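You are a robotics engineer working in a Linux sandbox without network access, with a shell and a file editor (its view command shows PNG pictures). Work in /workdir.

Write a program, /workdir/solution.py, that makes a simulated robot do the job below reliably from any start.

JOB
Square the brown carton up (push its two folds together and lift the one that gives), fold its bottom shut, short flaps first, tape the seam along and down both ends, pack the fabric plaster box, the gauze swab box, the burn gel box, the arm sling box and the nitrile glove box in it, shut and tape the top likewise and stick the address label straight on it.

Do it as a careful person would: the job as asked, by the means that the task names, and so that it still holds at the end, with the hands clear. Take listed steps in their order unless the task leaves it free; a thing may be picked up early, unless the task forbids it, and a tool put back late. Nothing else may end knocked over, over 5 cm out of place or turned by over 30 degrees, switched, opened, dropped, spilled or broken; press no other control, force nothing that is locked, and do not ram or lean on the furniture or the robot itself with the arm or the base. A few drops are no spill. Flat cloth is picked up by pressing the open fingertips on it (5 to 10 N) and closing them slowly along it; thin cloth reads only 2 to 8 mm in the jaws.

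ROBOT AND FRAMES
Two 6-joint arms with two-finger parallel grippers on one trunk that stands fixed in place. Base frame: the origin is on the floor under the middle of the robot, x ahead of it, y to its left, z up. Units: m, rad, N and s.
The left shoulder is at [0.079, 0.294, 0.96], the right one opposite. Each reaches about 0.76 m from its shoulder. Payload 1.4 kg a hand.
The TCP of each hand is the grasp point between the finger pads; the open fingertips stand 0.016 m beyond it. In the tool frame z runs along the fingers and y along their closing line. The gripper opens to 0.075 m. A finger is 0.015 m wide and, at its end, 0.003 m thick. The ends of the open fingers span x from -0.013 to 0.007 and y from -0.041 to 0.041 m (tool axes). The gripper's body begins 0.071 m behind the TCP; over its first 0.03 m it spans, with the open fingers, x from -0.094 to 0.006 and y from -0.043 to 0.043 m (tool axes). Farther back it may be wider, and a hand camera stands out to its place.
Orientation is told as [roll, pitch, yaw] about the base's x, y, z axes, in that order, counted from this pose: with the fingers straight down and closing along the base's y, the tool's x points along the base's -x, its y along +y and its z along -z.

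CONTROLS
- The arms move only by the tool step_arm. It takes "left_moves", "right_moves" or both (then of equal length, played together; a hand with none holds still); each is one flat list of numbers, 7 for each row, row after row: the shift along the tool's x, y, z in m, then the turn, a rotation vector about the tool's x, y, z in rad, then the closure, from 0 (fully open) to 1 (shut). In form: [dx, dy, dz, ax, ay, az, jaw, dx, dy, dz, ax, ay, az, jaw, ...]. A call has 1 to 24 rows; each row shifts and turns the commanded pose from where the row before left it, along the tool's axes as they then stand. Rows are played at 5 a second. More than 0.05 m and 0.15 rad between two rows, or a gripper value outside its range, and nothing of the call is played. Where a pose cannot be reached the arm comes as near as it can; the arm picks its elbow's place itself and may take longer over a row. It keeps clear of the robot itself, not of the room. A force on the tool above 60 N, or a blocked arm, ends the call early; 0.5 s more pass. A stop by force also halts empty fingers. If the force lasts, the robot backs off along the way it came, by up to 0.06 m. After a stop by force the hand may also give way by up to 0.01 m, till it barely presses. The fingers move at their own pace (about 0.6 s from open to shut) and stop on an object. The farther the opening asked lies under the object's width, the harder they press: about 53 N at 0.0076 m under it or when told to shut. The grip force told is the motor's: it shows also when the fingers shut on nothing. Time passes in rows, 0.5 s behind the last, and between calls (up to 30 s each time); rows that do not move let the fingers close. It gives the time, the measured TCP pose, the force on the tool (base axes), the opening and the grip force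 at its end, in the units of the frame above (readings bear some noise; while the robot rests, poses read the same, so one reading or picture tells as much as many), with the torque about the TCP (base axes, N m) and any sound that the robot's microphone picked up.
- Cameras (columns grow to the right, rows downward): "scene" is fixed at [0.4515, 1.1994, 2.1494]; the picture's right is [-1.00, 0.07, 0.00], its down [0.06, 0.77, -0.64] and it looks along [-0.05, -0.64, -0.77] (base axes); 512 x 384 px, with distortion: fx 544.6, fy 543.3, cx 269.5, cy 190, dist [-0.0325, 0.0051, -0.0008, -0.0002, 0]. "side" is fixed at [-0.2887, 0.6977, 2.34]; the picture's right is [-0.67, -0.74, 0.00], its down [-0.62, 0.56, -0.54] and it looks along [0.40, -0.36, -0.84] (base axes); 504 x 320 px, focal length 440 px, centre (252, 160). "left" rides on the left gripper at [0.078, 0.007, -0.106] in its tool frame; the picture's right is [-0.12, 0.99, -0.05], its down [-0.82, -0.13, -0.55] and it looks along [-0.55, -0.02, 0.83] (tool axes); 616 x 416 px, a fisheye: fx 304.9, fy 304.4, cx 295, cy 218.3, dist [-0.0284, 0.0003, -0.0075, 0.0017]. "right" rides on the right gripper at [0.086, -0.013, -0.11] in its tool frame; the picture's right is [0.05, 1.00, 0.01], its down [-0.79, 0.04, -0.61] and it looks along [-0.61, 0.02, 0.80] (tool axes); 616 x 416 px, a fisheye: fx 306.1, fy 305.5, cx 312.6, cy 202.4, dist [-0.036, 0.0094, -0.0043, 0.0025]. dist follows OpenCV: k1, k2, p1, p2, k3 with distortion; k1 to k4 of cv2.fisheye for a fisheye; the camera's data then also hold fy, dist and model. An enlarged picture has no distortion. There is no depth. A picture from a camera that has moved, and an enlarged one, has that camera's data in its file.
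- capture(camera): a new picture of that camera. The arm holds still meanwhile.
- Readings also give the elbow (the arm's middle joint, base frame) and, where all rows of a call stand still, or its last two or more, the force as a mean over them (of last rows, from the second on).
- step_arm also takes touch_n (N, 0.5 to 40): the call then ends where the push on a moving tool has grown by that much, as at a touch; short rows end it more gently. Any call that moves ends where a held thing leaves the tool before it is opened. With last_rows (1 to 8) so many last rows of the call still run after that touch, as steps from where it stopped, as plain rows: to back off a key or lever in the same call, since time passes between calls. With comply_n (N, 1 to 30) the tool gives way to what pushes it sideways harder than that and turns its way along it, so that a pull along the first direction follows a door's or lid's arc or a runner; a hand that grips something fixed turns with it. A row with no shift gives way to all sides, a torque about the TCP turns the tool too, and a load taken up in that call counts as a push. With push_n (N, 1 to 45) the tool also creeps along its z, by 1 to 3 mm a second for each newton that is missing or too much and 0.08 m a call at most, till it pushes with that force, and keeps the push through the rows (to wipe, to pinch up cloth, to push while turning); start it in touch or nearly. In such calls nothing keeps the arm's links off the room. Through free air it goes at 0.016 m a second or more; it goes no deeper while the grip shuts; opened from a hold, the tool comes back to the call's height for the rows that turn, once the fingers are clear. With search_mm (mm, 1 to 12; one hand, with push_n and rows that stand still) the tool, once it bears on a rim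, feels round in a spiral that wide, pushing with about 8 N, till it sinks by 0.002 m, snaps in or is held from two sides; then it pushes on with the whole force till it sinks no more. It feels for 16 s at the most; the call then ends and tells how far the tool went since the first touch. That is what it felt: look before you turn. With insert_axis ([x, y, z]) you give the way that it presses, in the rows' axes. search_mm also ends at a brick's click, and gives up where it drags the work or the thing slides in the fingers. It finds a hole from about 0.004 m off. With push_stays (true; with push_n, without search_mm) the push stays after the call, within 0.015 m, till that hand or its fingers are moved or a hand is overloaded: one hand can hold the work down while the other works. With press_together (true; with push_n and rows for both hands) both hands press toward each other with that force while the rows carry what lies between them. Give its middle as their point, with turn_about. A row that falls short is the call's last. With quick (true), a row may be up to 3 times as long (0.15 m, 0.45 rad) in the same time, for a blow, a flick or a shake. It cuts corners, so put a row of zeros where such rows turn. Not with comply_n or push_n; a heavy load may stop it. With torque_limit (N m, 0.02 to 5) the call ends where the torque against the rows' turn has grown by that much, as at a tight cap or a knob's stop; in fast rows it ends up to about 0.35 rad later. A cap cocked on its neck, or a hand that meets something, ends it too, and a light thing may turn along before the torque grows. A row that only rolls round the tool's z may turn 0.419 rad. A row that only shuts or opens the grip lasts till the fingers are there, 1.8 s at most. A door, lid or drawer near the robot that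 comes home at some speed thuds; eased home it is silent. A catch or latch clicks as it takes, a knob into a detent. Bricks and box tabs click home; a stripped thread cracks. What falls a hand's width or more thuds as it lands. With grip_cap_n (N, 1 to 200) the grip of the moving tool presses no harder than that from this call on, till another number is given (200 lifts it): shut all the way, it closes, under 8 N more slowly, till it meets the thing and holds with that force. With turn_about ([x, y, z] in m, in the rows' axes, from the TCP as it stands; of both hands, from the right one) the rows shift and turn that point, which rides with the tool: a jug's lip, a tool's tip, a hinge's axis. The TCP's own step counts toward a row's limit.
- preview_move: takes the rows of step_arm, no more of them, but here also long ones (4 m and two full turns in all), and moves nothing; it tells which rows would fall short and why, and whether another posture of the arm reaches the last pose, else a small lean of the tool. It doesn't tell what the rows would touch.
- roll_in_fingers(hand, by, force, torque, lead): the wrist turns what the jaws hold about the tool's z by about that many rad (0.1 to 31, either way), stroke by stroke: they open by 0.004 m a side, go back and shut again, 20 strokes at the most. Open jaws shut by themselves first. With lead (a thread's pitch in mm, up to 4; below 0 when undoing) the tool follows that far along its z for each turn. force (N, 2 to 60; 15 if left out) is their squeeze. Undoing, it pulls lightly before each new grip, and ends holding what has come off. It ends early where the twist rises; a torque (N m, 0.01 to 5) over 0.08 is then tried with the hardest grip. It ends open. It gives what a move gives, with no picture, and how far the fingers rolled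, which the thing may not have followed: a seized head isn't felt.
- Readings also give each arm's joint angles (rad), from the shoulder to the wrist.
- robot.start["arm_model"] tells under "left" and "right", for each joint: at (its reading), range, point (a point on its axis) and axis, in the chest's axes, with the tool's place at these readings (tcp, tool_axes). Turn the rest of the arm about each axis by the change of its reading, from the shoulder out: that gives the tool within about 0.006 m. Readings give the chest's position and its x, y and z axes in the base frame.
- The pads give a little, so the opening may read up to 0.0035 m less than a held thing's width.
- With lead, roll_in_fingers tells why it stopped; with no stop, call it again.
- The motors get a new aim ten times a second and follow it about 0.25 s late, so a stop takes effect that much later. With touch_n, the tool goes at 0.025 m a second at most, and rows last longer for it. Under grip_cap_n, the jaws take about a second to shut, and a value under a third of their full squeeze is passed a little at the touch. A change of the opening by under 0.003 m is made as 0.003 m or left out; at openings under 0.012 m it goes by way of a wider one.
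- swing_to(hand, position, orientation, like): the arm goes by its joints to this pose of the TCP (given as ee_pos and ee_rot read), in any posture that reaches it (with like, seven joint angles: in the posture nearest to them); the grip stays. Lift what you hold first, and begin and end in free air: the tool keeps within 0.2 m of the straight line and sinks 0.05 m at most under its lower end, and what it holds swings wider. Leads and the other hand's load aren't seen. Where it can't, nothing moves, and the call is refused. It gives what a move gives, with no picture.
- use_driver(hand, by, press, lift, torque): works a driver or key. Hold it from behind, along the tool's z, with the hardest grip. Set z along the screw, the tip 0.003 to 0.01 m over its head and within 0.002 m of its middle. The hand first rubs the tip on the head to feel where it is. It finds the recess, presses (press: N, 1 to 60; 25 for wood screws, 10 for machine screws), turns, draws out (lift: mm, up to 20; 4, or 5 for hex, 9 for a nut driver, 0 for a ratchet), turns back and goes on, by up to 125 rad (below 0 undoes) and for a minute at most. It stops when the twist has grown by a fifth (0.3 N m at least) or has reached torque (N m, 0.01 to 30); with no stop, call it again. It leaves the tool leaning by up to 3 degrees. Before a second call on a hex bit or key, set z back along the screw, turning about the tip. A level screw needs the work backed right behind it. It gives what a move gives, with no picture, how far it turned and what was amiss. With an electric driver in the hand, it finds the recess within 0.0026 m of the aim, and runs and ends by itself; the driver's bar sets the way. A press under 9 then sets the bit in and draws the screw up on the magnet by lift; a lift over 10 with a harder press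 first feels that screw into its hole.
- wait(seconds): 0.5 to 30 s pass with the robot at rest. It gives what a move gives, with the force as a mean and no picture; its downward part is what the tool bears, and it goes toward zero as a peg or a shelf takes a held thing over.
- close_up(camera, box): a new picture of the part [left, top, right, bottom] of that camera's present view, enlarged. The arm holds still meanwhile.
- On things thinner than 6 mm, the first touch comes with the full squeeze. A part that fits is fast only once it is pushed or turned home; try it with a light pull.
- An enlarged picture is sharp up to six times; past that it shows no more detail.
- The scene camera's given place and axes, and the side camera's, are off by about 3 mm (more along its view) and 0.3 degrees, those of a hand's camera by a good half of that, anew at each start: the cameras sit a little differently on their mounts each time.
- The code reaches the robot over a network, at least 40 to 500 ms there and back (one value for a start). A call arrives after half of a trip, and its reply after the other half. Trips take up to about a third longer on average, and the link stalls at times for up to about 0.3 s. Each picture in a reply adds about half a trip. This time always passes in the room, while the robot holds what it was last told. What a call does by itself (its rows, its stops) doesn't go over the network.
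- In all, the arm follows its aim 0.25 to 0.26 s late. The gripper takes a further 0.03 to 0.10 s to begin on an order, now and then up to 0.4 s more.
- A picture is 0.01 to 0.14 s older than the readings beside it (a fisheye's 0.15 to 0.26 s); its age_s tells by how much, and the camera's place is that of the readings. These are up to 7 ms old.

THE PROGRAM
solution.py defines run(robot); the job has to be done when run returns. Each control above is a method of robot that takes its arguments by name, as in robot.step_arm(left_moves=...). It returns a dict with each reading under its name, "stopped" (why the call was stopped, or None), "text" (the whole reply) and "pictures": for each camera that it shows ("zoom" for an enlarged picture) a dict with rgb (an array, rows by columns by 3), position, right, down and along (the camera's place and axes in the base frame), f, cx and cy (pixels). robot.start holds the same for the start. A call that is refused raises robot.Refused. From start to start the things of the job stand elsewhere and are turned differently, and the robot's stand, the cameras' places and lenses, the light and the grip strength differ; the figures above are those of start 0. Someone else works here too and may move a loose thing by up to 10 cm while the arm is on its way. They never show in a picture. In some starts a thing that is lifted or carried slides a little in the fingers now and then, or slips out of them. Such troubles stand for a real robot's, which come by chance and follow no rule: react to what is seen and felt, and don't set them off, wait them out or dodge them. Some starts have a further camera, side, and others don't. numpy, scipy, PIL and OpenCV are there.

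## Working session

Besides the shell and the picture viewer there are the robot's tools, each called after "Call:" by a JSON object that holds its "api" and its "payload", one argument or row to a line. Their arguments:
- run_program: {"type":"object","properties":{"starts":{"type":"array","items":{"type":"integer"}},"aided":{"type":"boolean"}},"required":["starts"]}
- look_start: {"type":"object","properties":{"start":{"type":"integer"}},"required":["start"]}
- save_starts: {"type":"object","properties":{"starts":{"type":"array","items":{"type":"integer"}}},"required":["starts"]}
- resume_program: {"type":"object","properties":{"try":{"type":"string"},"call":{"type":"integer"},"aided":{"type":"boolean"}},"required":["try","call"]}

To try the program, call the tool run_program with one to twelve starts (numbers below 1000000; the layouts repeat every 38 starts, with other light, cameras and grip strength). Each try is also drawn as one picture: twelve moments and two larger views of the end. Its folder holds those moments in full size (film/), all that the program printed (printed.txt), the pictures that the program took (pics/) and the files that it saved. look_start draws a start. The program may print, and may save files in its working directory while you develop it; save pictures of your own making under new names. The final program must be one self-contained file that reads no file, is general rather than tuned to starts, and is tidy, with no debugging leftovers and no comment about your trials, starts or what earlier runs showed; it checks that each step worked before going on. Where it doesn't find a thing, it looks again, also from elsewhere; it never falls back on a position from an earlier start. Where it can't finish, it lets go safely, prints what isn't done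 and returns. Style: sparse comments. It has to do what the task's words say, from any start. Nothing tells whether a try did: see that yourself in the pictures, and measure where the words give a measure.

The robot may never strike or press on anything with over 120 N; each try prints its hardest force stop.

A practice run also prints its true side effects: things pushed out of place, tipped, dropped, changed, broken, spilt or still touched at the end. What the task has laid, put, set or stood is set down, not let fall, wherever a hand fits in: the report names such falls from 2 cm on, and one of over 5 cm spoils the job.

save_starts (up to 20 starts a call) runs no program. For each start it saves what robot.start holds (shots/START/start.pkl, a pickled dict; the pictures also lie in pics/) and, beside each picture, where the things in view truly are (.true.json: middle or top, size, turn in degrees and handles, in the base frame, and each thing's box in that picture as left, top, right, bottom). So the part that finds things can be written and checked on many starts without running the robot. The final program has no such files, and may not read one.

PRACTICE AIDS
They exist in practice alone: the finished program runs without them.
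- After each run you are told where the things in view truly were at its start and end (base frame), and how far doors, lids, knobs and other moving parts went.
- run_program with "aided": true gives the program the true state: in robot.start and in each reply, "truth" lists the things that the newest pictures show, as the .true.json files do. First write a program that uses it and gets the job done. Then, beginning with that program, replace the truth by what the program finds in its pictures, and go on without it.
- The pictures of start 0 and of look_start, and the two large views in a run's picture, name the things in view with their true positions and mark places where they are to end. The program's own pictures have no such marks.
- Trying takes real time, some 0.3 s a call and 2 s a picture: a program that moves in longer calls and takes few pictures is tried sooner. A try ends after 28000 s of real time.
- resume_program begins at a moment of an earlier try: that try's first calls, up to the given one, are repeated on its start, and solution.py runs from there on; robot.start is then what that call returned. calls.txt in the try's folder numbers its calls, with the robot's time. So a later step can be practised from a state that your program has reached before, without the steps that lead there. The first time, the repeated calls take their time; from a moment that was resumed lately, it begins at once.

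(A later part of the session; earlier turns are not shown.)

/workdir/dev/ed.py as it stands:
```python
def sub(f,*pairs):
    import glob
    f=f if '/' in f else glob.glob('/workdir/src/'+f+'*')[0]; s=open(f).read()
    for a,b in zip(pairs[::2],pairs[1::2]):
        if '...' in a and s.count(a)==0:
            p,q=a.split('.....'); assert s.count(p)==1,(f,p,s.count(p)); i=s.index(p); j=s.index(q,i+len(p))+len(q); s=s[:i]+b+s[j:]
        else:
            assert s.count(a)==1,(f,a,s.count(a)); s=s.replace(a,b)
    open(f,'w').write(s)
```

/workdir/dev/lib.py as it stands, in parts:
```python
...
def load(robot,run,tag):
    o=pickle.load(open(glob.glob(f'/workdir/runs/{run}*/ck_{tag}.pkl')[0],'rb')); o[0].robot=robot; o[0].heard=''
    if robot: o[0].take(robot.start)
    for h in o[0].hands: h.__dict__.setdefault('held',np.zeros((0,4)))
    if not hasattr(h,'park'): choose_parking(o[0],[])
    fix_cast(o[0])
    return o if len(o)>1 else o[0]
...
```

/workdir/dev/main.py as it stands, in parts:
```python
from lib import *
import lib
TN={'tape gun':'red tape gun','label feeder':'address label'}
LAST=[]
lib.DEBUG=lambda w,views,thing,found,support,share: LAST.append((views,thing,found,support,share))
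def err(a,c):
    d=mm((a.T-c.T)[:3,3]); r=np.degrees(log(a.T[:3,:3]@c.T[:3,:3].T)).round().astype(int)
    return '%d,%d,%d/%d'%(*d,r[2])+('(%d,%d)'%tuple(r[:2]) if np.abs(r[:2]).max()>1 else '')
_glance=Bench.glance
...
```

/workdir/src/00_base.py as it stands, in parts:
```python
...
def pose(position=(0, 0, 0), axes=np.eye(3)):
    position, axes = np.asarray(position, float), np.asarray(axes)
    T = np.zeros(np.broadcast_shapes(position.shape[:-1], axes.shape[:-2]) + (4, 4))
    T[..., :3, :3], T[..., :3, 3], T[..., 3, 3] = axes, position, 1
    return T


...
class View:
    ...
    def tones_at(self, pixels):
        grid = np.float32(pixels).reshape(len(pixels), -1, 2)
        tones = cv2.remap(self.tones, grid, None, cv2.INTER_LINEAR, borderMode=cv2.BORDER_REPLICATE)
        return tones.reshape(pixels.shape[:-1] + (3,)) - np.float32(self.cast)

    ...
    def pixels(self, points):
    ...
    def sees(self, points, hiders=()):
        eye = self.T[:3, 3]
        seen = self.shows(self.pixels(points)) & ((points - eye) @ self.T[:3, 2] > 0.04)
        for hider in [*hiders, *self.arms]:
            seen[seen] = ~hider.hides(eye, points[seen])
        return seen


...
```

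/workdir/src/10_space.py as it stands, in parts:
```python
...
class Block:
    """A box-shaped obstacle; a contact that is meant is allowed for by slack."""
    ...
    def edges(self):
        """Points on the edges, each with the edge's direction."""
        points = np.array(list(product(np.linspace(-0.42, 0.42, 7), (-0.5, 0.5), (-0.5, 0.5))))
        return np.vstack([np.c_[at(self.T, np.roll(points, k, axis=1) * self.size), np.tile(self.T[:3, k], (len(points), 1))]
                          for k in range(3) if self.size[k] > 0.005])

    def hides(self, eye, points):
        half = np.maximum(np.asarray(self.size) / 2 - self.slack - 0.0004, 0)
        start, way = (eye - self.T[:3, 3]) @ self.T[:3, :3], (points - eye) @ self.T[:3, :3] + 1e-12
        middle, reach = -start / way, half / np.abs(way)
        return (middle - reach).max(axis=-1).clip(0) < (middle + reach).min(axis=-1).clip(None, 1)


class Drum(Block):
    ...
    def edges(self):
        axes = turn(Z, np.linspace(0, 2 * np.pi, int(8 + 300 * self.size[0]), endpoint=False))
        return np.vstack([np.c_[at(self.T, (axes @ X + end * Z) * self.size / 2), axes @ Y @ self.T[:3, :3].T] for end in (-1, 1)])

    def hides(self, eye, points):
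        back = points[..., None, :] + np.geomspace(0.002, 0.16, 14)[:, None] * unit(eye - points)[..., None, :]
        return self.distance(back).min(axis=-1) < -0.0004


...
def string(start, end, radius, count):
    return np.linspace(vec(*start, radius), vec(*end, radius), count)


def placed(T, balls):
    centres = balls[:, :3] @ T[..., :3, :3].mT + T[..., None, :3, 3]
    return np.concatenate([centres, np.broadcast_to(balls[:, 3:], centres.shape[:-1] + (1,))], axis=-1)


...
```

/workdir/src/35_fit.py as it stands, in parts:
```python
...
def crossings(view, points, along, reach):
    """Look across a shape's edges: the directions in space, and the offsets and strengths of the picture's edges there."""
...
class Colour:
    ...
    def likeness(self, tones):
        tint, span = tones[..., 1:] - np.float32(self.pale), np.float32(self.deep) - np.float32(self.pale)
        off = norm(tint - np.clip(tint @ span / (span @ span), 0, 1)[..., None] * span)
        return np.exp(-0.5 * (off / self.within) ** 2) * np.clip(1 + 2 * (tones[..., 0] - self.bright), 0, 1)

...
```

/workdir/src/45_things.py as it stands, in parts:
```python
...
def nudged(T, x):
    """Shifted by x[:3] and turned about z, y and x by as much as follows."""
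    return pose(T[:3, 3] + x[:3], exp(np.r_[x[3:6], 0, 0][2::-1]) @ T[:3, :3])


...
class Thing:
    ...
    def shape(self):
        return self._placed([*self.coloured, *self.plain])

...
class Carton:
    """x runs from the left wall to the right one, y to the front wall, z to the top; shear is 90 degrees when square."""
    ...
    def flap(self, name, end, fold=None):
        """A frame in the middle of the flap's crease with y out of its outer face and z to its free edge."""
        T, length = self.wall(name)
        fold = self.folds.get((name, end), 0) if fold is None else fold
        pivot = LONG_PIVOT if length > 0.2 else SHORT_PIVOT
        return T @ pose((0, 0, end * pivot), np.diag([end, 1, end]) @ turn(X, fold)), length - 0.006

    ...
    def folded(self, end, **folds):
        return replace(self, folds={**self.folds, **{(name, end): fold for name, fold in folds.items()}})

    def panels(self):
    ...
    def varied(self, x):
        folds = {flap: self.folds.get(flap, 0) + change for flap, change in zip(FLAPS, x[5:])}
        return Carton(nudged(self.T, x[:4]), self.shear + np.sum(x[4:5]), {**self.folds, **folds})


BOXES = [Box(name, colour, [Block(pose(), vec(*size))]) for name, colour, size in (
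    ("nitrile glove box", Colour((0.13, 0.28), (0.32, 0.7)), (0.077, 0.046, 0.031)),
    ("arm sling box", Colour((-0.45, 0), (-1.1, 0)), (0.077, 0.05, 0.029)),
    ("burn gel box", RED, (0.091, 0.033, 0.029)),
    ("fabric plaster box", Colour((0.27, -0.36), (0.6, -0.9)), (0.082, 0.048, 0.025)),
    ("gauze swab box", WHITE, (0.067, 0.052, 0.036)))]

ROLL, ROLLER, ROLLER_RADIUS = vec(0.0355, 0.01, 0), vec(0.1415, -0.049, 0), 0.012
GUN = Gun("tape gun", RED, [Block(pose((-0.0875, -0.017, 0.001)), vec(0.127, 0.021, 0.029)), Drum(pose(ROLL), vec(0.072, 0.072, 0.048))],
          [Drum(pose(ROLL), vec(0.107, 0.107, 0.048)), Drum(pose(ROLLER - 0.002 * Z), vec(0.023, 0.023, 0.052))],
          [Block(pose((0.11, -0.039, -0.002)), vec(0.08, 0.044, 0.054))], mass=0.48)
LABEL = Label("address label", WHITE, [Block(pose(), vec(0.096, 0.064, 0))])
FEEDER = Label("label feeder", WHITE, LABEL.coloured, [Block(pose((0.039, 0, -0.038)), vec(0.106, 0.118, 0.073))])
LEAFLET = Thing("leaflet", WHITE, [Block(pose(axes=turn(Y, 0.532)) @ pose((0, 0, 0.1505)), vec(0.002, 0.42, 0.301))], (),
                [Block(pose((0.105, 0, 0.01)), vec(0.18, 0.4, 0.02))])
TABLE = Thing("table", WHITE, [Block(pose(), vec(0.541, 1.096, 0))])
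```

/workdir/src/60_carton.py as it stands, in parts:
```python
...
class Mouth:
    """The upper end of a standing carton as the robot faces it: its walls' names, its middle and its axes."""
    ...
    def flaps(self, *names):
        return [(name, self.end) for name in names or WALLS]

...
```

```bash
cd /workdir; dev/who 096_start45 321 327 | cut -c1-70; grep -E "^2[5-8][0-9] " runs/096_start45/log.txt | cut -c1-220;  grep -E "^3[0-5][0-9] " runs/096_start98/log.txt | cut -c1-220; dev/who 096_start98 333 360 | cut -c1-110
```

```text
321 go:83 r[272 26 1076] g21.7 F[0.1 -0.4 9.2] e[-1 4 0]
322 go:83 rip r[267 30 1076] g21.7 F[0.1 -0.4 9.6] e[-2 3 -1]
323 go:83 r[264 34 1076] g21.7 F[0.8 -0.3 9. ] e[-1 1 0]
324 go:83 r[245 55 1055] g21.7 F[-0.4 0.4 1.2] e[-3 0 0]
325 hover:88 r[243 54 1051] g21.7 F[0.4 0.3 0.4] e[0 2 3]
326 hover:88 r[241 55 1053] g21.7 F[0.2 0.4 0.8] e[0 0 1]
261 SEE tape gu see_held:181 sisc 44/69 d 0,2,0/0 ERR [-5 -3 -4]/8 tilt91
268 SEE carton confirm:172<hold_long_flaps:139 sisc 57/76 d 0,-1,0/0 sh=89 bb=52 fb=38 lb=87 rb=78 ERR -5,-1,1/0 sh89 rb=87
278 SEE carton hold_long_flaps:142 sisc 52/80 d -3,-4,0/1 sh=89 bb=90 fb=89 lb=89 rb=89 ERR -5,-1,1/0 sh88 
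289 roll 0 True 8 calls off [ 5 -5  0]
304 SEE tape gu confirm:172<take:41 scsi 59/24 d -1,1,0/-1 ERR [-7  0  6]/0 tilt0
318 SEE tape gu see_held:181 sisc 40/26 d -1,-1,6/-1 ERR [-5  2  4]/6 tilt92
326 SEE carton confirm:172<hold_long_flaps:139 sisc 54/50 d 0,0,0/0 sh=89 bb=55 fb=37 lb=86 rb=83 ERR -6,1,5/0 sh88 bb=5
336 SEE carton hold_long_flaps:142 sisc 47/50 d -9,-8,0/1 sh=89 bb=90 fb=89 lb=90 rb=89 ERR -6,1,6/0 sh88 bb=5
359 roll 0 False 22 calls off [ 6 -6  0]
333 hold_long_flaps:140 l[382 -56 937] g49.2 F[-1.7 3.6 17.4] e[1 -3 1]
334 hold_long_flaps:140 l[383 -56 937] g49.5 F[-1.7 3.7 17.1] e[1 -3 2]
337 go:83 r[526 -232 1053] g21.9 F[0.7 0.5 -1.1] e[1 0 0] l[383 -56 937] g49.5 F[-1.7 3.7 17.1] e[1 -3 2]
338 go:83 r[526 -232 1055] g21.9 F[4.2 -3.5 -0.5] e[-6 4 -1] l[382 -54 936] g49.5 F[-4.6 7.1 17.1] e[1 -5 2]
339 go:83 r[527 -234 1060] g21.9 F[4.4 -3.1 -1.4] e[-1 3 3] l[383 -54 936] g49.2 F[-4.6 7. 17.1] e[1 -5 2]
340 go:83 r[528 -235 1066] g21.9 F[3.8 -3.5 -1.5] e[1 2 2] l[383 -54 936] g49.2 F[-4.5 7.1 17.1] e[1 -5 2]
341 go:83 r[528 -235 1071] g21.9 F[4.1 -3.1 -1.6] e[1 1 3] l[382 -54 936] g49.5 F[-4.3 7.1 17. ] e[1 -4 2]
342 go:83 r[528 -235 1080] g21.9 F[3.6 -3.6 -1.4] e[1 1 0] l[383 -54 936] g49.2 F[-4.4 7.1 17. ] e[1 -5 2]
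343 go:83 r[529 -234 1056] g21.9 F[3.9 -4.2 0.6] e[-3 -2 -6] l[382 -55 936] g49.5 F[-4.6 7.6 16.9] e[1 -4 2]
344 go:83 r[529 -235 1061] g21.9 F[4.1 -4. 0.1] e[-2 -1 -1] l[382 -55 937] g49.2 F[-4.8 7.6 17.1] e[1 -4 2]
345 go:83 r[528 -236 1064] g21.9 F[4.1 -4.2 0.5] e[0 0 1] l[382 -54 936] g49.2 F[-4.9 7.5 17. ] e[1 -4 2]
346 go:83 r[528 -236 1071] g21.9 F[4. -4.2 0.3] e[0 0 0] l[383 -54 936] g49.2 F[-4.9 7.4 17. ] e[1 -5 2]
347 go:83 r[528 -236 1077] g21.9 F[3.7 -4.6 0.6] e[1 0 0] l[383 -54 936] g49.2 F[-4.9 7.5 17. ] e[1 -5 2]
348 go:83 r[529 -236 1053] g21.9 F[3.7 -5.4 0.9] e[-1 0 -5] l[383 -54 936] g49.2 F[-5.2 7.9 16.9] e[1 -5 2]
349 go:83 r[529 -236 1056] g21.9 F[4. -5.2 1. ] e[0 1 1] l[382 -54 936] g49.2 F[-5. 8.2 17. ] e[1 -4 2]
350 go:83 r[529 -236 1062] g21.9 F[4. -5.1 0.7] e[0 0 1] l[382 -54 936] g49.2 F[-5. 8.1 17. ] e[1 -4 2]
351 go:83 r[529 -236 1069] g21.9 F[3.8 -5.3 0.5] e[1 0 0] l[382 -54 936] g49.5 F[-5. 8.2 17. ] e[1 -4 2]
352 go:83 r[529 -236 1074] g21.9 F[4. -5.2 0.5] e[0 0 1] l[382 -54 936] g49.5 F[-4.9 8.3 17. ] e[1 -5 2]
353 go:83 r[529 -236 1079] g21.9 F[4.2 -5. 0.4] e[0 0 2] l[382 -54 936] g49.2 F[-4.9 8.2 17. ] e[1 -5 2]
354 go:83 r[528 -236 1055] g21.9 F[4.4 -5.8 1.1] e[-2 0 -6] l[382 -54 936] g49.2 F[-5.4 8.6 17. ] e[1 -5 2]
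355 go:83 r[528 -237 1059] g21.9 F[4.1 -6.1 1.2] e[0 0 -2] l[382 -54 936] g49.5 F[-5.2 8.7 16.9] e[1 -4 2]
356 go:83 r[529 -237 1063] g21.9 F[4. -6.1 1.2] e[1 0 0] l[382 -54 936] g49.5 F[-4.9 8.8 16.8] e[1 -4 2]
357 go:83 r[529 -237 1068] g21.9 F[4.1 -6. 1.1] e[0 0 1] l[382 -54 936] g49.5 F[-4.9 8.9 16.9] e[1 -4 2]
358 go:83 r[529 -236 1075] g21.9 F[4.1 -6. 1.1] e[1 0 0] l[382 -55 937] g49.5 F[-4.9 8.9 16.9] e[1 -4 2]
359 go:83 r[529 -237 1079] g21.9 F[4.1 -6. 0.8] e[1 1 2] l[382 -55 937] g49.5 F[-4.9 8.9 16.9] e[1 -4 2]
360 go:83 r[513 -217 1123] g21.9 F[0.4 0.3 -0.5] e[-1 -1 -3] l[383 -56 937] g49.2 F[-1.5 3.4 16.7] e[0 -3 1]
```

```bash
cd /workdir; grep -c rip runs/096_start98/who.txt; grep SOUND runs/096_start98/log.txt; ls runs/096_start98/*.png; grep -vE "^trouble|^  " runs/096_start98/printed.txt | tail -5; cat dev/up.py | head -20; python3 dev/up.py view/a.png 1 1 runs/096_start98/fit/318.jpg runs/096_start98/fit/326.jpg runs/096_start98/fit/336.jpg
```

```text
0
runs/096_start98/film.png
runs/096_start98/s_414_scene.png
runs/096_start98/s_467_scene.png
runs/096_start98/s_602_scene.png
runs/096_start98/s_694_scene.png
FAILED tape the bottom 711 the carton gives way to the roller press:99<roll:106<tape_seam:169<persist:35
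import sys, cv2, numpy as np
# up.py out scale cols file[:l,t,r,b] ...
out=sys.argv[1]; sc=float(sys.argv[2]); cols=int(sys.argv[3])
ims=[]
for a in sys.argv[4:]:
    if ':' in a:
        f,b=a.split(':'); l,t,r,bb=map(int,b.split(',')); im=cv2.imread(f)[t:bb,l:r]
    else: f=a; im=cv2.imread(a)
    im=cv2.resize(im,None,fx=sc,fy=sc,interpolation=cv2.INTER_CUBIC if sc>=1 else cv2.INTER_AREA)
    lab=f.split('/'); lab=(lab[-3] if len(lab)>2 else '')+'/'+lab[-1][:-4]
    cv2.putText(im,lab,(3,12),0,0.4,(0,255,255),1)
    ims.append(im)
h=max(i.shape[0] for i in ims); w=max(i.shape[1] for i in ims)
rows=(len(ims)+cols-1)//cols
M=np.zeros((rows*h,cols*w,3),np.uint8)
for k,i in enumerate(ims):
    M[(k//cols)*h:(k//cols)*h+i.shape[0],(k%cols)*w:(k%cols)*w+i.shape[1]]=i
cv2.imwrite(out,M)
```

View /workdir/view/a.png

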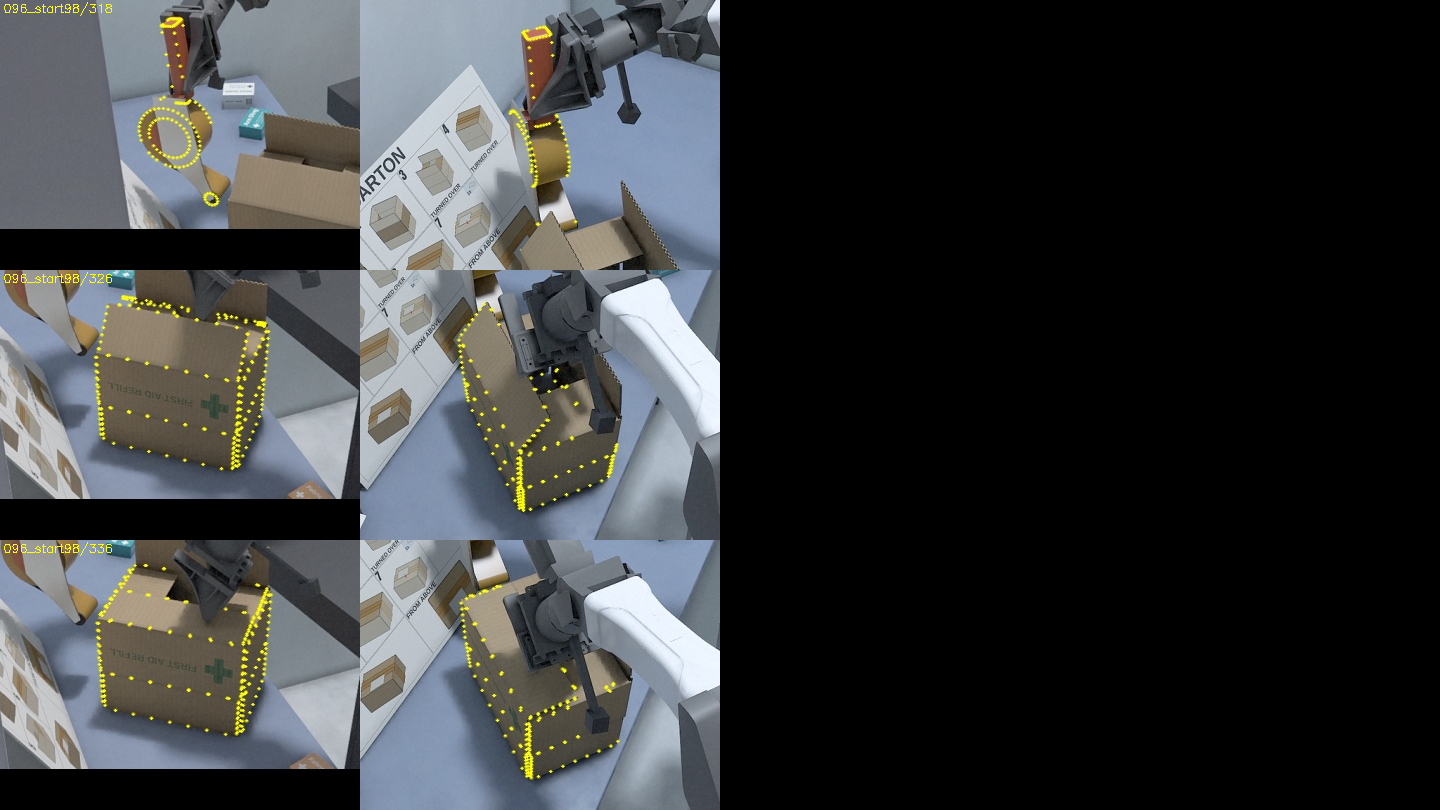

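View /workdir/runs/096_start98/s_414_scene.png

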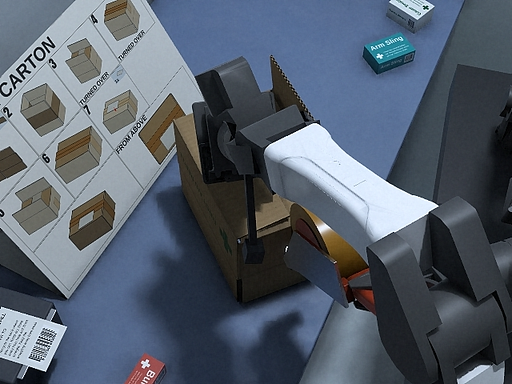

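```bash
cd /workdir; cat src/65_flaps.py src/35_fit.py; grep -E "^2[4-9][0-9] " runs/096_start98/log.txt | cut -c1-220;  dev/who 096_start98 272 298 | cut -c1-150
```

```text
# ---------------------------------------------------------------- flaps

SHANK = vec(-0.008, 0, -0.004)
FAR_FOLDS, NEAR_FOLDS = rad(vec(0, 15, 30, 45, 55, 63, 70)), rad(np.arange(0, 91, 10))


def dipped(direction, dip):
    return direction * np.cos(dip) - Z * np.sin(dip)


def on_flap(flap, axes, out):
    """Poses of shut fingers that bear on a flap's outer face or, reaching over it, on its edge."""
    T = touching(at(flap, (0, 0, out)), axes)
    balls = placed(inv(flap) @ T, tool_balls(0)[np.r_[:24, len(FINGER):len(FINGER) + 24]])
    beyond = np.maximum(balls[..., 2] - FLAP, 0)
    sunk = np.where(beyond < balls[..., 3], np.sqrt(np.abs(balls[..., 3] ** 2 - beyond ** 2)) - balls[..., 1], 0).max(axis=1)
    return shifted(T, (sunk[:, None] + CARD / 2) * flap[:3, 1])[sunk < 0.035]


def short_flap_way(hand, mouth, room):
    """Aims that fold a short flap far past flat, since it springs back."""
    name, folds = mouth.left if hand.side > 0 else mouth.right, rad(np.arange(-15, 136, 15))
    folds[0] += min(mouth.fold(name), 0)
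    fence = Block(pose(mouth.place(-0.1 * hand.side, 0, 0.25), aim(Z, mouth.along)), (0.2, 0.6, 0.42))
    flaps = mouth.carton.flap(name, mouth.end, folds)[0]
    stations = []
    for flap, fold in zip(flaps, folds):
        axes, out = facing(-flap[:3, 1], 1.1 + max(1.2 - fold, 0)), np.interp(fold, (1.3, 2.1), (0.064, 0.044))
        axes = axes[hand.joints(touching(at(flap, out * Z), axes))[1] > 0]
        stations.append((on_flap(flap, axes, out), [*room, *TRUNK, fence, *mouth.folded(fold).blocks(*mouth.flaps(), slack=0.006)]))
    way = feasible(*best_way(hand, stations, 0, room=0.012), "fold the short flaps")
    return [Aim(T, 0, -3.5 * (fold > 0) * flap[:3, 1]) for T, flap, fold in zip(way, flaps, folds)]


def fold_short_flaps(rig, bench):
    """Both at once, so that the carton stays put."""
    mouth, room = Mouth(bench.carton), bench.room(Carton)
    ways = {hand: short_flap_way(hand, mouth, room) for hand in rig.hands}
    for hand, way in ways.items():
        reach(rig, hand, way[0].T, bench.room(), 0)
    bench.confirm(mouth.carton)
    rig.lead({hand: way[1:] for hand, way in ways.items()}, 3)
    rig.call("wait", seconds=10)
    rig.move({hand: [goal.T for goal in way[:3:-1]] for hand, way in ways.items()}, 0.06)
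    bench.note(mouth.folded(1.3))
    for hand in rig.hands:
        withdraw(rig, hand, bench.room())
    stand_clear(rig, bench)
    mouth = Mouth(bench.find(mouth.folded(1.35), mouth.folded(0.7), spread=mouth.doubt(0.01, 0.14)))
    if min(mouth.fold("left"), mouth.fold("right")) < 0.9:
        raise Failed("a short flap does not stay folded")


def edge_way(hand, mouth, folds, obstacles, askew=0.36):
    """Aims that bear the near flap down with the fingers lying across its edge."""
    stations = []
    for fold in folds:
        carton = mouth.folded(FLAT, fold, 0.8)
        edge = at(carton.flap(mouth.near, mouth.end)[0], FLAP * Z)
        T = touching(edge + 0.05 * Z, facing(dipped(mouth.out, max(fold - 0.7, 0)), askew), SHANK)
        for _ in range(8):
            T = shifted(T, -clearance(placed(T, tool_balls(0)), [carton.panels()[mouth.near, mouth.end]])[:, None] * Z)
        stations.append((T, obstacles + TRUNK + carton.blocks(*mouth.flaps(mouth.near), slack=0.01)))
    way = feasible(*best_way(hand, stations, 0, room=0.01), "fold the near flap")
    leans = np.maximum(0.38 - folds / 3, 0)
    forces = np.minimum(0.35, folds - folds[0]) / (FLAP * np.sin(folds + leans))
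    return [Aim(T, 0, force * dipped(mouth.out, FLAT - lean), SHANK) for T, lean, force in zip(way, leans, forces)]


def over_short_flaps(mouth, up):
    """The right hand's pose with its tips over one short flap, its heel over the other and its wrist away from the far flap."""
    axes = turn(mouth.along, rad(-10)) @ turn(Z, rad(-9)) @ aim(dipped(mouth.along, rad(51)), Z)
    return touching(mouth.place(0.06, -0.005, up), axes, (-0.006, 0, 0.016))


def far_flap_way(rig, mouth, room):
    """Poses of the left hand as it folds the far flap in a pinch, beside the right hand."""
    left, right = rig.hands
    folds = np.maximum(FAR_FOLDS, mouth.fold(mouth.far))
    swept = [mouth.folded(FLAT, 0, fold).panels()[mouth.far, mouth.end] for fold in FAR_FOLDS[:3]]
    holding = np.array([over_short_flaps(mouth, up) for up in (-0.007, 0.05)])
    feasible(None, unease(right, holding, room + TRUNK + swept, 0).max(), "hold the short flaps")
    flaps = mouth.carton.flap(mouth.far, mouth.end, folds)[0]
    holds = inv(flaps[0]) @ pinches(at(flaps[0], 0.058 * Z) + 0.095 * mouth.along, flaps[0, :3, 1], 0.06)
    costs = np.array([unease(left, flap @ holds, [*room, *TRUNK, right.obstacle(over_short_flaps(mouth, 0.07 * (fold > 0.8)), 0),
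                                                  *mouth.folded(1.8, 0, fold).blocks(*mouth.flaps(mouth.far))], CARD)
                      for flap, fold in zip(flaps, folds)])
    k = np.argmin(costs[:5].sum(axis=0) + np.minimum(costs[5:], 8).sum(axis=0))
    return feasible(flaps @ holds[k], costs[:5, k].max(), "take hold of the far flap")[costs[:, k] < 100]


def check_flaps(rig, mouth, room):
    """Raises NoRoom unless the flaps can be folded where the carton stands. Returns the left hand's hold on the far flap."""
    mouth = Mouth(mouth.folded(0, 0, 0))
    hold = far_flap_way(rig, mouth, room)[3]
    edge_way(rig.right, mouth, NEAR_FOLDS[::3], room + [rig.left.obstacle(hold, CARD)])
    for hand in rig.hands:
        short_flap_way(hand, mouth, room)
    return hold


def fold_long_flaps(rig, bench, ground):
    """The right hand keeps the short flaps down till the far flap has passed over them. Then the carton is drawn to a level frame."""
    left, right = rig.hands
    mouth, room = Mouth(bench.carton), bench.room(Carton)
    way = far_flap_way(rig, mouth, room)
    hover(rig, left, way[0], bench.room(), 0.05)
    bench.confirm(mouth.carton)
    reach(rig, left, way[0], bench.room(), 0.05)
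    pinch_card(rig, left)
    if max(mouth.fold(mouth.near), mouth.fold(mouth.far)) < 0.5:
        reach(rig, right, over_short_flaps(mouth, 0.035), bench.room(), 0, way=Z)
        rig.go(right, Aim(over_short_flaps(mouth, -0.007), 0, -1.5 * Z), speed=0.04)
    rig.go(left, *[Aim(T, 0, -3 * Z) for T in way[1:4]], speed=0.05, spin=0.3)
    begun = bench.note(mouth.folded(FLAT, mouth.fold(mouth.near), 0.8))
    withdraw(rig, right, bench.room(), way=Z)

    mouth = Mouth(bench.note(bench.glance(begun, spread=mouth.doubt(0.005, 0.08)) or begun))
    plan = right, mouth, NEAR_FOLDS, room + [left.obstacle()]
    aims = edge_way(*plan) if passes(edge_way, *plan) else edge_way(*plan, 0.6)
    reach(rig, right, shifted(aims[0].T, 0.012 * Z), bench.room(), 0, way=Z)
    rig.go(left, *[Aim(T, 0, -5 * Z) for T in way[4:]], speed=0.05, spin=0.3, rest=18)
    rig.go(left, Aim(way[3], 0, -3 * Z), speed=0.05)
    rig.lead({right: aims + aims[-1:],
              left: [Aim(way[3], 0, -3 * Z - goal.push * (0.6, 0.6, 0)) for goal in aims + aims[-1:]]}, 3)
    rig.go(left, way[3])
    rig.call("wait", seconds=4)
    rig.go(right, *[goal.T for goal in aims[:3:-1]], shifted(aims[4].T, 0.03 * Z), speed=0.05)
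    folded = bench.note(mouth.folded(FLAT, 0.85, 0.8))
    make_way(rig, right, bench.room())

    mouth = Mouth(bench.glance(folded, spread=mouth.doubt(0.006, 0.1)) or folded)
    drag = between(mouth.ground(), ground, np.linspace(0.2, 1, 5)) @ inv(mouth.ground()) @ left.T
    rig.go(left, *drag[left.joints(drag)[1] > 0.02], speed=0.06, spin=0.3)
    rig.settle(left, 0.003)
    rig.grip(left, 0.025)
    mouth = Mouth(mouth.moved_to(ground))
    bench.note(mouth.folded(1.45, 0.85, 0.58 * FAR_FOLDS[len(way) - 1]))
    withdraw(rig, left, bench.room())
    stand_clear(rig, bench)
    mouth = Mouth(bench.find(bench.carton, spread=mouth.doubt(0.009, 0.14)))
    if min(mouth.fold(mouth.near), mouth.fold(mouth.far)) < 0.35:
        raise Failed("a long flap does not stay folded")


# ---------------------------------------------------------------- fitting shapes to pictures

def crossings(view, points, along, reach):
    """Look across a shape's edges: the directions in space, and the offsets and strengths of the picture's edges there."""
    rays = points - view.T[:3, 3]
    across = unit(np.cross(rays, along))
    step = max(np.median(norm(rays)) / view.f[0], 0.0005)
    offsets = np.arange(-int(reach / step) - 4, int(reach / step) + 5) * step
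    lines = view.pixels(points[:, None] + offsets[:, None] * across[:, None])
    tangent = view.pixels(points + step * unit(np.cross(across, rays))) - view.pixels(points)
    profile = view.tones_at(lines[:, :, None] + np.arange(-3, 4)[:, None] * tangent[:, None, None]).mean(axis=2)
    slope = norm((profile[:, 2:] - profile[:, :-2]) * (1, 1.5, 1.5))
    before, here, after = slope[:, :-2], slope[:, 1:-1], slope[:, 2:]
    peak = (here >= before) & (here > after) & view.shows(lines[:, 2:-2])
    places = offsets[2:-2] + step * peak * (after - before) / np.maximum(4 * here - 2 * after - 2 * before, 1e-9)
    strength = peak * here ** 2 / (here ** 2 + 0.05 ** 2 + (0.3 * here.max(axis=1, keepdims=True)) ** 2)
    best = np.argsort(-strength, axis=1)[:, :5]
    return across, np.take_along_axis(places, best, 1), np.take_along_axis(strength, best, 1)


def edges_of(parts):
    return np.vstack([part.edges() for part in parts])


def fit(views, thing, spread, hiders=()):
    """Vary a thing till its edges lie on the pictures'. Returns it and the share of its edges that were found."""
    random, own, support = np.random.default_rng(0), len(spread), 0.0
    x = np.zeros(own + 2 * len(views))
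    for scatter in (1, 0.5, 0.15):
        parts = thing.varied(x[:own] * spread).shape()
        edges = edges_of(parts)
        moves = np.stack([edges_of(thing.varied(x[:own] * spread + 0.01 * step).shape()) - edges if step.any() else 0 * edges
                          for step in np.diag(spread)], axis=-1)[:, :3] / 0.01
        wide = np.clip(scatter * np.sqrt(np.mean(norm(moves) ** 2)), 0.0015, 0.015)
        found = []
        for k, view in enumerate(views):
            seen = view.sees(edges[:, :3], [*parts, *hiders])
            if seen.sum() > 5:
                sways = view.sway * skew(edges[seen, :3] - view.T[:3, 3]) @ view.T[:3, :2] @ np.eye(2, 2 * len(views), 2 * k)
                across, places, strength = crossings(view, edges[seen, :3] + sways @ x[own:], edges[seen, 3:], 2.5 * wide)
                found.append((np.einsum("ni,nij->nj", across, np.dstack([moves[seen], sways])), places, strength))
        if not found:
            return thing, 0.0
        slopes, places, strength = (np.float32(np.vstack(part)) for part in zip(*found))
        steps = np.zeros((int(40 * scatter), len(x)))
        steps[1:, :own] = random.normal(0, scatter, (len(steps) - 1, own))
        for width in np.geomspace(max(0.5 * wide, 0.001), 0.001, 7):
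            miss = places - np.float32(steps @ slopes.T)[..., None]
            near = strength / (1 + (miss / np.float32(1.5 * width)) ** 2) ** 2
            weight = 0.2 * near.max(axis=2) / width ** 2
            pull = weight * (near * miss).sum(axis=2) / (near.sum(axis=2) + 1e-9)
            off = x + steps
            steps += np.linalg.solve(slopes.T * weight[:, None] @ slopes + np.eye(len(x)), (pull @ slopes - off)[..., None])[..., 0]
        best = np.argmax(near.max(axis=2).sum(axis=1) - norm(off) ** 2)
        x, support = x + steps[best], near[best].max(axis=1).sum() / (len(slopes) + 5)
    return thing.varied(x[:own] * spread), support


@dataclass(frozen=True)
class Colour:
    """The range of a colour's tints from pale to deep, and the least brightness that counts fully."""
    pale: tuple
    deep: tuple
    within: float = 0.07
    bright: float = 3.7

    def likeness(self, tones):
        tint, span = tones[..., 1:] - np.float32(self.pale), np.float32(self.deep) - np.float32(self.pale)
        off = norm(tint - np.clip(tint @ span / (span @ span), 0, 1)[..., None] * span)
        return np.exp(-0.5 * (off / self.within) ** 2) * np.clip(1 + 2 * (tones[..., 0] - self.bright), 0, 1)

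    def share(self, views, parts, hiders):
        """How much of a shape shows this colour."""
        points = np.vstack([0.8 * part.edges()[:, :3] + 0.2 * part.T[:3, 3] for part in parts])
        seen = [self.likeness(view.tones_at(view.pixels(points)))[view.sees(points, hiders)] for view in views]
        return np.concatenate([[0], *seen]).mean()


class Chart:
    """What the views show on a level plane through an area, as maps of tones and of the edges that they agree on."""

    def __init__(self, views, area, height, hiders=(), cell=0.005):
        xs, ys = (np.arange(own.min(), own.max(), cell) for own in area.corners.T[:2])
        self.cell, self.points = cell, np.stack(np.meshgrid(xs, ys, height), axis=-1)[:, :, 0]
        self.inside = area.distance(self.points) <= 0
        self.tones = np.array([view.tones_at(view.pixels(self.points)) for view in views])
        self.weights = np.float32([view.sees(self.points, hiders) * (unit(view.T[:3, 3] - self.points)[..., 2] ** 2 + 0.1)
                                   for view in views])
        self.weights /= self.weights.sum(axis=0) + 0.02
        by_y, by_x = np.gradient(self.tones * np.float32((1, 1.5, 1.5)), axis=(1, 2))
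        slopes = np.sum((by_x + 1j * by_y) / (np.hypot(by_x, by_y) + 0.05) * self.weights[..., None], axis=0)
        self.edges = np.sum(slopes ** 2, axis=-1) / (np.sum(np.abs(slopes) ** 2, axis=-1) + 0.15)

    def matches(self, colour, parts, yaws, rim):
        """For each yaw and place, how well a shape's section stands out in its colour and by its outline."""
        likeness = np.sum((colour.likeness(self.tones) - 0.25) * self.weights, axis=0)
        cells = int((max(norm(part.corners[:, :2]).max() for part in parts) + rim) / self.cell)
        steps = np.arange(-cells, cells + 1) * self.cell
        around = np.stack(np.meshgrid(steps, steps, self.points[0, 0, 2]), axis=-1)[:, :, 0]
        out = []
        for yaw in yaws:
            far = np.min([part.distance(around @ turn(Z, yaw)) for part in parts], axis=0) / self.cell
            inner, outer = far < 0.5, (far > 1) & (far < rim / self.cell)
            by_y, by_x = np.gradient(far)
            outline = (by_x + 1j * by_y) ** 2 * (np.abs(far) < 1)
            outline /= np.abs(outline).sum() + 1
            pairs = ((likeness, inner / (inner.sum() + 1) - 0.7 * outer / (outer.sum() + 1)),
                     (self.edges.real, outline.real), (self.edges.imag, outline.imag))
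            out.append(sum(cv2.filter2D(np.float32(shown), -1, np.float32(wanted), borderType=cv2.BORDER_CONSTANT)
                           for shown, wanted in pairs))
        return np.where(self.inside, out, -1)


def search(charts, colour, parts, yaws):
    """The likeliest level shifts and turns that bring a shape, built over the origin, to where the charts show it."""
    cell, points = charts[0].cell, charts[0].points
    scores = np.mean([chart.matches(colour, parts, yaws, 4 * cell) for chart in charts], axis=0)
    for _ in range(3):
        k, *place = np.unravel_index(scores.argmax(), scores.shape)
        yield pose(points[tuple(place)] * (1, 1, 0), turn(Z, yaws[k]))
        scores[:, norm(points - points[tuple(place)]) < 4 * cell] = -1
247 SEE carton fold_short_flaps:51 scsi 51/51 d 0,3,-1/0 sh=87 bb=-6 lb=73 rb=82 ERR -6,3,7/0 sh87 
251 SEE carton confirm:172<fold_long_flaps:110 sisc 53/49 d 0,0,0/0 sh=87 bb=-6 lb=73 rb=82 ERR -6,3,7/0 sh87 
266 SEE carton fold_long_flaps:120 sisc 52/46 d -1,2,0/0 sh=88 bb=-7 fb=44 lb=88 rb=89 ERR -5,3,7/-1 sh88 
291 SEE carton fold_long_flaps:134 sisc 50/47 d 0,-1,0/0 sh=89 bb=49 fb=45 lb=88 rb=85 ERR -6,2,6/0 sh88 bb=5
299 SEE carton fold_long_flaps:143 scsi 51/55 d 0,2,-1/-1 sh=89 bb=55 fb=37 lb=86 rb=83 ERR -6,2,6/0 sh88 bb=5
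272 fold_long_flaps:124 l[410 -11 942] g2.5 F[2.5 -3.4 4.2] e[1 3 0]
273 fold_long_flaps:125 l[424 -5 962] g2.5 F[-1.7 1.1 4. ] e[0 1 0]
274 fold_long_flaps:126 r[349 -125 1003] g0.0 F[-0.5 0.1 -0.7] e[0 0 1] l[424 -5 963] g2.5 F[-2.1 1.5 4. ] e[0 1 0]
275 fold_long_flaps:126 r[362 -120 1002] g0.0 F[-4.8 -1.8 5.1] e[-1 -1 1] l[424 -6 963] g2.5 F[0.4 -0.2 3.2] e[0 2 0]
276 fold_long_flaps:126 r[374 -115 1001] g0.0 F[-1.2 -0. 6.5] e[-1 -2 -1] l[424 -6 963] g2.5 F[-0.3 0.7 3.6] e[0 2 0]
277 fold_long_flaps:126 r[386 -112 998] g0.0 F[-1.6 -0.1 6.2] e[-1 -1 -4] l[424 -6 963] g2.5 F[-0.4 -0. 3.6] e[0 2 -1]
278 fold_long_flaps:126 r[397 -108 995] g0.0 F[-2. -0.2 6.8] e[-2 -1 -9] l[424 -4 963] g2.5 F[-1.9 1.2 4. ] e[0 0 -1]
279 fold_long_flaps:126 r[405 -105 986] g0.0 F[-1.4 -0.3 7.8] e[-3 -1 -7] l[425 -4 963] g2.5 F[-2.2 1.3 4. ] e[-1 0 0]
280 fold_long_flaps:126 r[405 -105 968] g0.0 F[-0.4 0.3 6.8] e[2 0 2] l[425 -4 963] g2.5 F[-2. 1. 4.] e[-1 0 0]
281 fold_long_flaps:126 r[413 -102 961] g0.0 F[-0.7 0.2 7.6] e[-1 -1 -3] l[425 -4 963] g2.5 F[-2.7 1.7 4.2] e[-1 0 0]
282 fold_long_flaps:126 r[419 -100 953] g0.0 F[-1.7 -0.3 9. ] e[-3 -2 -7] l[425 -4 963] g2.5 F[-2.9 2. 4.3] e[-1 0 0]
283 fold_long_flaps:126 r[428 -96 955] g0.0 F[-2.3 -0.7 10.6] e[-11 -5 -21] l[424 -4 963] g2.5 F[-1.8 0.9 4. ] e[0 0 0]
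284 fold_long_flaps:126 r[428 -94 955] g0.0 F[-2.9 -1. 11.5] e[-10 -7 -21] l[424 -4 963] g2.5 F[-1.4 0.5 3.9] e[0 0 0]
285 fold_long_flaps:128 l[424 -4 962] g2.5 F[-3.5 3. 0.9] e[0 0 1]
286 wait fold_long_flaps:129 
287 fold_long_flaps:130 r[395 -109 1021] g0.0 F[-8.2 -2.8 2.9] e[0 0 -4]
289 travel:147 r[204 -501 1017] g0.0 F[0.2 -0.1 -1.4] e[0 1 3]
292 fold_long_flaps:136 l[378 -2 965] g2.5 F[2.9 -3.1 -1.5] e[2 2 -2]
293 fold_long_flaps:137 l[378 0 962] g2.5 F[0.8 -1.6 -0.8] e[1 0 1]
294 fold_long_flaps:138 l[379 1 962] g24.6 F[1.8 -2.1 -1. ] e[0 -1 1]
295 withdraw:185 l[340 39 983] g24.6 F[4.7 -3.3 -1.2] e[-3 3 -8]
297 travel:147 l[199 503 1016] g24.6 F[0.6 0.2 -2.2] e[-2 3 4]
```

```bash
cd /workdir; cat > dev/t1.py <<'E'
from ed import *
sub('45','''        return Carton(nudged(self.T, x[:4]), self.shear + np.sum(x[4:5]), {**self.folds, **folds})
''','''        return Carton(nudged(self.T, x[:4]), self.shear + np.sum(x[4:5]), {**self.folds, **folds})

    def gauged(self, flap, views, hiders):
        """With a flap at the angle where the pictures show its outline best, however far that is from where it should be."""
        folds, expected = rad(np.arange(-45, 106, 2)), self.folds.get(flap, 0)
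        frames, length = self.flap(*flap, folds)
        outline = np.vstack([string((-0.44, 0, 1), (0.44, 0, 1), 0, 6), *(string((x, 0, 0.4), (x, 0, 0.9), 0, 6) for x in (-0.5, 0.5))])
        outline *= (length, 0, FLAP, 0)
        points, inner = (placed(frames, share * outline)[..., :3].reshape(-1, 3) for share in (1, 0.92))
        along = frames[:, :3, np.repeat((0, 2, 2), 6)].mT.reshape(-1, 3)
        hiders = [panel for key, panel in self.panels().items() if key != flap] + hiders
        score = -3 * np.minimum(np.abs(folds - expected) / 0.3, 1)
        for view in views:
            _, places, strength = crossings(view, points, along, 0.004)
            shown = (strength / (1 + (places / 0.003) ** 4)).max(axis=1) * BROWN.likeness(view.tones_at(view.pixels(inner))) ** 0.3
            score += ((shown - 0.25) * view.sees(points, hiders)).reshape(len(folds), -1).sum(axis=1)
        best = folds[score.argmax()]
        return self if abs(best - expected) < 0.1 else replace(self, folds={**self.folds, flap: best})
''')
E
dev/py t1.py; cat > dev/t2.py <<'E'
from lib import *
import re
def one(a):
    d,l=a; n=l.split()[0]; out=[]
    try: views,guesses,spread,hid,f=pickle.load(open(f'{d}/fit/{n}.pkl','rb'))
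    except Exception: return out
    if abs(f.T[2,2])<.9: return out
    for v in views: v.__dict__.setdefault('sway',0.0004)
    tr=dict(re.findall(r'(\w\w)=(-?\d+)',l.split('ERR')[1]))
    for fl in Mouth(f).flaps():
        key=fl[0][0]+'bt'[fl[1]>0]; true=float(tr.get(key,np.degrees(f.folds.get(fl,0))))
        for vs in (views,[v for v in views if v.name!='side']):
          for wrong in (0,1):
            g=f.folded(fl[1],**{fl[0]:rad(true+(50 if true<35 else -45))}) if wrong else f
            r=np.degrees(g.gauged(fl,vs,hid+TRUNK).folds.get(fl,0)); out.append((vs is views,wrong,abs(r-true)>12,'%s/%s %s %d>%d'%(d[-11:].replace('_start','.'),n,key,true,r)))
    return out
jobs=[(d,l) for d in glob.glob('/workdir/runs/096*')+glob.glob('/workdir/runs/087*') for l in open(d+'/log.txt') if ' SEE carton' in l and 'ERR' in l and ('flaps' in l) and 'confirm' not in l]
from multiprocessing import Pool
t=time.time()
with Pool(2) as p: R=sum(p.map(one,jobs),[])
print(len(jobs),(time.time()-t)*2/len(R))
for al,wr in product((True,False),(0,1)):
    r=[x for x in R if x[:2]==(al,wr)]; bad=[x[3] for x in r if x[2]]; print('allviews',al,'wrong guess',wr,len(bad),'/',len(r),bad[:14])
E
dev/py t2.py
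```

```text
54 0.02683258553345998
allviews True wrong guess 0 26 / 216 ['096.98/336 rb 89>-27', '096.98/336 bb 5>79', '096.98/522 lb 89>33', '096.95/295 rb 78>91', '096.95/344 rb 84>-11', '096.45/278 rb 89>-7', '096.45/425 rb 89>-7', '096.45/425 bb 89>71', '096.45/546 rb 89>-5', '096.45/546 bb 89>69', '096.76/650 lt 86>99', '096.76/673 rt 92>79', '096.76/673 lt 
allviews True wrong guess 1 77 / 216 ['096.98/266 rb 89>-27', '096.98/291 rb 85>-31', '096.98/291 lb 88>43', '096.98/336 rb 89>-27', '096.98/336 bb 5>79', '096.98/336 lb 90>37', '096.98/522 rb 89>44', '096.98/522 lb 89>33', '096.98/662 rb 89>44', '096.98/662 lb 89>33', '096.95/295 rb 78>93', '096.95/312 lb 90>77', '096.95/337 rb
allviews False wrong guess 0 41 / 216 ['096.98/291 lb 88>41', '096.98/336 rb 89>-27', '096.98/336 bb 5>90', '096.98/336 lb 90>37', '096.98/522 rb 89>-21', '096.98/522 bb 5>90', '096.98/522 lb 89>33', '096.98/662 rb 89>-19', '096.98/662 bb 5>90', '096.98/662 lb 89>33', '096.95/295 rb 78>91', '096.95/337 rb 87>-35', '096.45/236 lb
allviews False wrong guess 1 100 / 216 ['096.98/266 rb 89>-31', '096.98/266 lb 88>43', '096.98/291 rb 85>-31', '096.98/291 lb 88>43', '096.98/299 rb 83>-27', '096.98/299 lb 86>31', '096.98/336 rb 89>-27', '096.98/336 bb 5>55', '096.98/336 lb 90>37', '096.98/522 rb 89>-21', '096.98/522 lb 89>33', '096.98/662 rb 89>-19', '096.98/6
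```

```bash
cd /workdir; cat > dev/t1.py <<'E'
from ed import *
sub('45','''        outline = np.vstack([string((-0.44.....        best = folds''','''        outline = np.vstack([string((-0.44, 0, 1), (0.44, 0, 1), 0, 7), *(string((x, 0, 0.3), (x, 0, 0.9), 0, 7) for x in (-0.5, 0.5))])
        face = np.array(list(product(np.linspace(-0.42, 0.42, 5), [0], (0.3, 0.6, 0.88), [0])))
        outline, face = (placed(frames, part * (length, 0, FLAP, 0))[..., :3] for part in (outline, face))
        outline = np.dstack([outline, frames[:, :3, np.repeat((0, 2, 2), 7)].mT])
        rest = [panel for key, panel in self.panels().items() if key != flap]
        panels = [Block(T @ pose(FLAP / 2 * Z), vec(length, CARD, FLAP)) for T in frames]
        score = -P[0] * np.minimum(np.abs(folds - expected) / 0.3, 1)
        for view in views:
            eye, others = view.T[:3, 3], edges_of(rest)
            others = others[view.sees(others[:, :3], rest + hiders)]
            alone = view.sees(face, hiders) & ~np.any([panel.hides(eye, 2 * face - eye) for panel in rest], axis=0)
            score += P[3] * ((BROWN.likeness(view.tones_at(view.pixels(face))) ** 0.5 - P[2]) * alone).sum(axis=1)
            score += ((shown(view, outline) - P[1]) * view.sees(outline[..., :3], rest + hiders)).sum(axis=1)
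            score -= P[4] * np.array([panel.hides(eye, others[:, :3]) for panel in panels]) @ (shown(view, others) - P[1])
        best = folds''')
sub('35','''def edges_of(''','''def shown(view, edges):
    """How clearly a picture has an edge at each of these."""
    _, places, strength = crossings(view, *np.split(edges.reshape(-1, 6), 2, axis=1), 0.004)
    return (strength / (1 + (places / 0.003) ** 4)).max(axis=1).reshape(edges.shape[:-1])


def edges_of(''')
sub('dev/t2.py','''t=time.time().....bad[:14])''','''import lib
for lib.P in ((3,.45,.45,1,.5),(3,.6,.45,1,.5),(3,.45,.45,2,.5),(3,.35,.45,2,1)):
  t=time.time()
  with Pool(2) as p: R=sum(p.map(one,jobs),[])
  print(lib.P,len(jobs),(time.time()-t)*2/len(R))
  for al,wr in product((True,False),(0,1)):
    r=[x for x in R if x[:2]==(al,wr)]; bad=[x[3] for x in r if x[2]]; print('allviews',al,'wrong guess',wr,len(bad),'/',len(r),*bad[:5])''',
"for fl in Mouth(f).flaps():","for fl in Mouth(f).flaps(*(('left','right') if 'short' in l else ('front','back'))):",
"and 'confirm' not in l]","and 'confirm' not in l and 'hold_long' not in l]")
E
dev/py t1.py; dev/py t2.py
```

```text
Traceback (most recent call last):
  File "/workdir/dev/t1.py", line 24, in <module>
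    sub('dev/t2.py','''t=time.time().....bad[:14])''','''import lib
  File "/workdir/dev/ed.py", line 3, in sub
    f=f if '/' in f else glob.glob('/workdir/src/'+f+'*')[0]; s=open(f).read()
FileNotFoundError: [Errno 2] No such file or directory: 'dev/t2.py'
"""
Traceback (most recent call last):
  File "/workdir/dev/t2.py", line 15, in one
    r=np.degrees(g.gauged(fl,vs,hid+TRUNK).folds.get(fl,0)); out.append((vs is views,wrong,abs(r-true)>12,'%s/%s %s %d>%d'%(d[-11:].replace('_start','.'),n,key,true,r)))
  File "/workdir/src/45_things.py", line 173, in gauged
    score = -P[0] * np.minimum(np.abs(folds - expected) / 0.3, 1)
NameError: name 'P' is not defined
"""
The above exception was the direct cause of the following exception:
Traceback (most recent call last):
  File "/workdir/dev/t2.py", line 20, in <module>
    with Pool(2) as p: R=sum(p.map(one,jobs),[])
NameError: name 'P' is not defined
```

```bash
cd /workdir; cat > dev/t1.py <<'E'
from ed import *
sub('./t2.py','''t=time.time().....bad[:14])''','''import lib
for lib.P in eval(sys.argv[1]):
  t=time.time()
  with Pool(2) as p: R=sum(p.map(one,jobs),[])
  print(lib.P,len(jobs),round((time.time()-t)*2/len(R),2))
  for al,wr in product((True,False),(0,1)):
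    r=[x for x in R if x[:2]==(al,wr)]; bad=[x[3] for x in r if x[2]]; print(' all',al,'wrong',wr,len(bad),'/',len(r),*bad[:5])''',
"for fl in Mouth(f).flaps():","for fl in Mouth(f).flaps(*(('left','right') if 'short' in l else ('front','back'))):",
"and 'confirm' not in l]","and 'confirm' not in l and 'hold_long' not in l]")
E
dev/py t1.py; dev/py t2.py '(3,.45,.45,1,.5),(3,.6,.45,1,.5),(3,.45,.45,2,.5),(3,.35,.45,2,1)'
```

```text
(3, 0.45, 0.45, 1, 0.5) 37 0.06
 all True wrong 0 1 / 74 096.95/295 rb 78>93
 all True wrong 1 1 / 74 096.95/295 rb 78>93
 all False wrong 0 1 / 74 096.95/295 rb 78>91
 all False wrong 1 3 / 74 096.98/247 lb 73>41 096.95/295 rb 78>93 087.45/210 fb 44>14
(3, 0.6, 0.45, 1, 0.5) 37 0.07
 all True wrong 0 1 / 74 096.95/295 rb 78>93
 all True wrong 1 1 / 74 096.95/295 rb 78>93
 all False wrong 0 1 / 74 096.95/295 rb 78>91
 all False wrong 1 2 / 74 096.98/247 lb 73>41 096.95/295 rb 78>93
(3, 0.45, 0.45, 2, 0.5) 37 0.06
 all True wrong 0 1 / 74 096.95/295 rb 78>93
 all True wrong 1 1 / 74 096.95/295 rb 78>93
 all False wrong 0 1 / 74 096.95/295 rb 78>93
 all False wrong 1 3 / 74 096.98/247 lb 73>41 096.95/295 rb 78>93 087.45/210 fb 44>14
(3, 0.35, 0.45, 2, 1) 37 0.06
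 all True wrong 0 1 / 74 096.95/295 rb 78>93
 all True wrong 1 1 / 74 096.95/295 rb 78>93
 all False wrong 0 1 / 74 096.95/295 rb 78>93
 all False wrong 1 4 / 74 096.98/247 lb 73>41 096.95/295 rb 78>93 096.45/189 lb 70>39 087.45/194 lb 77>39
```

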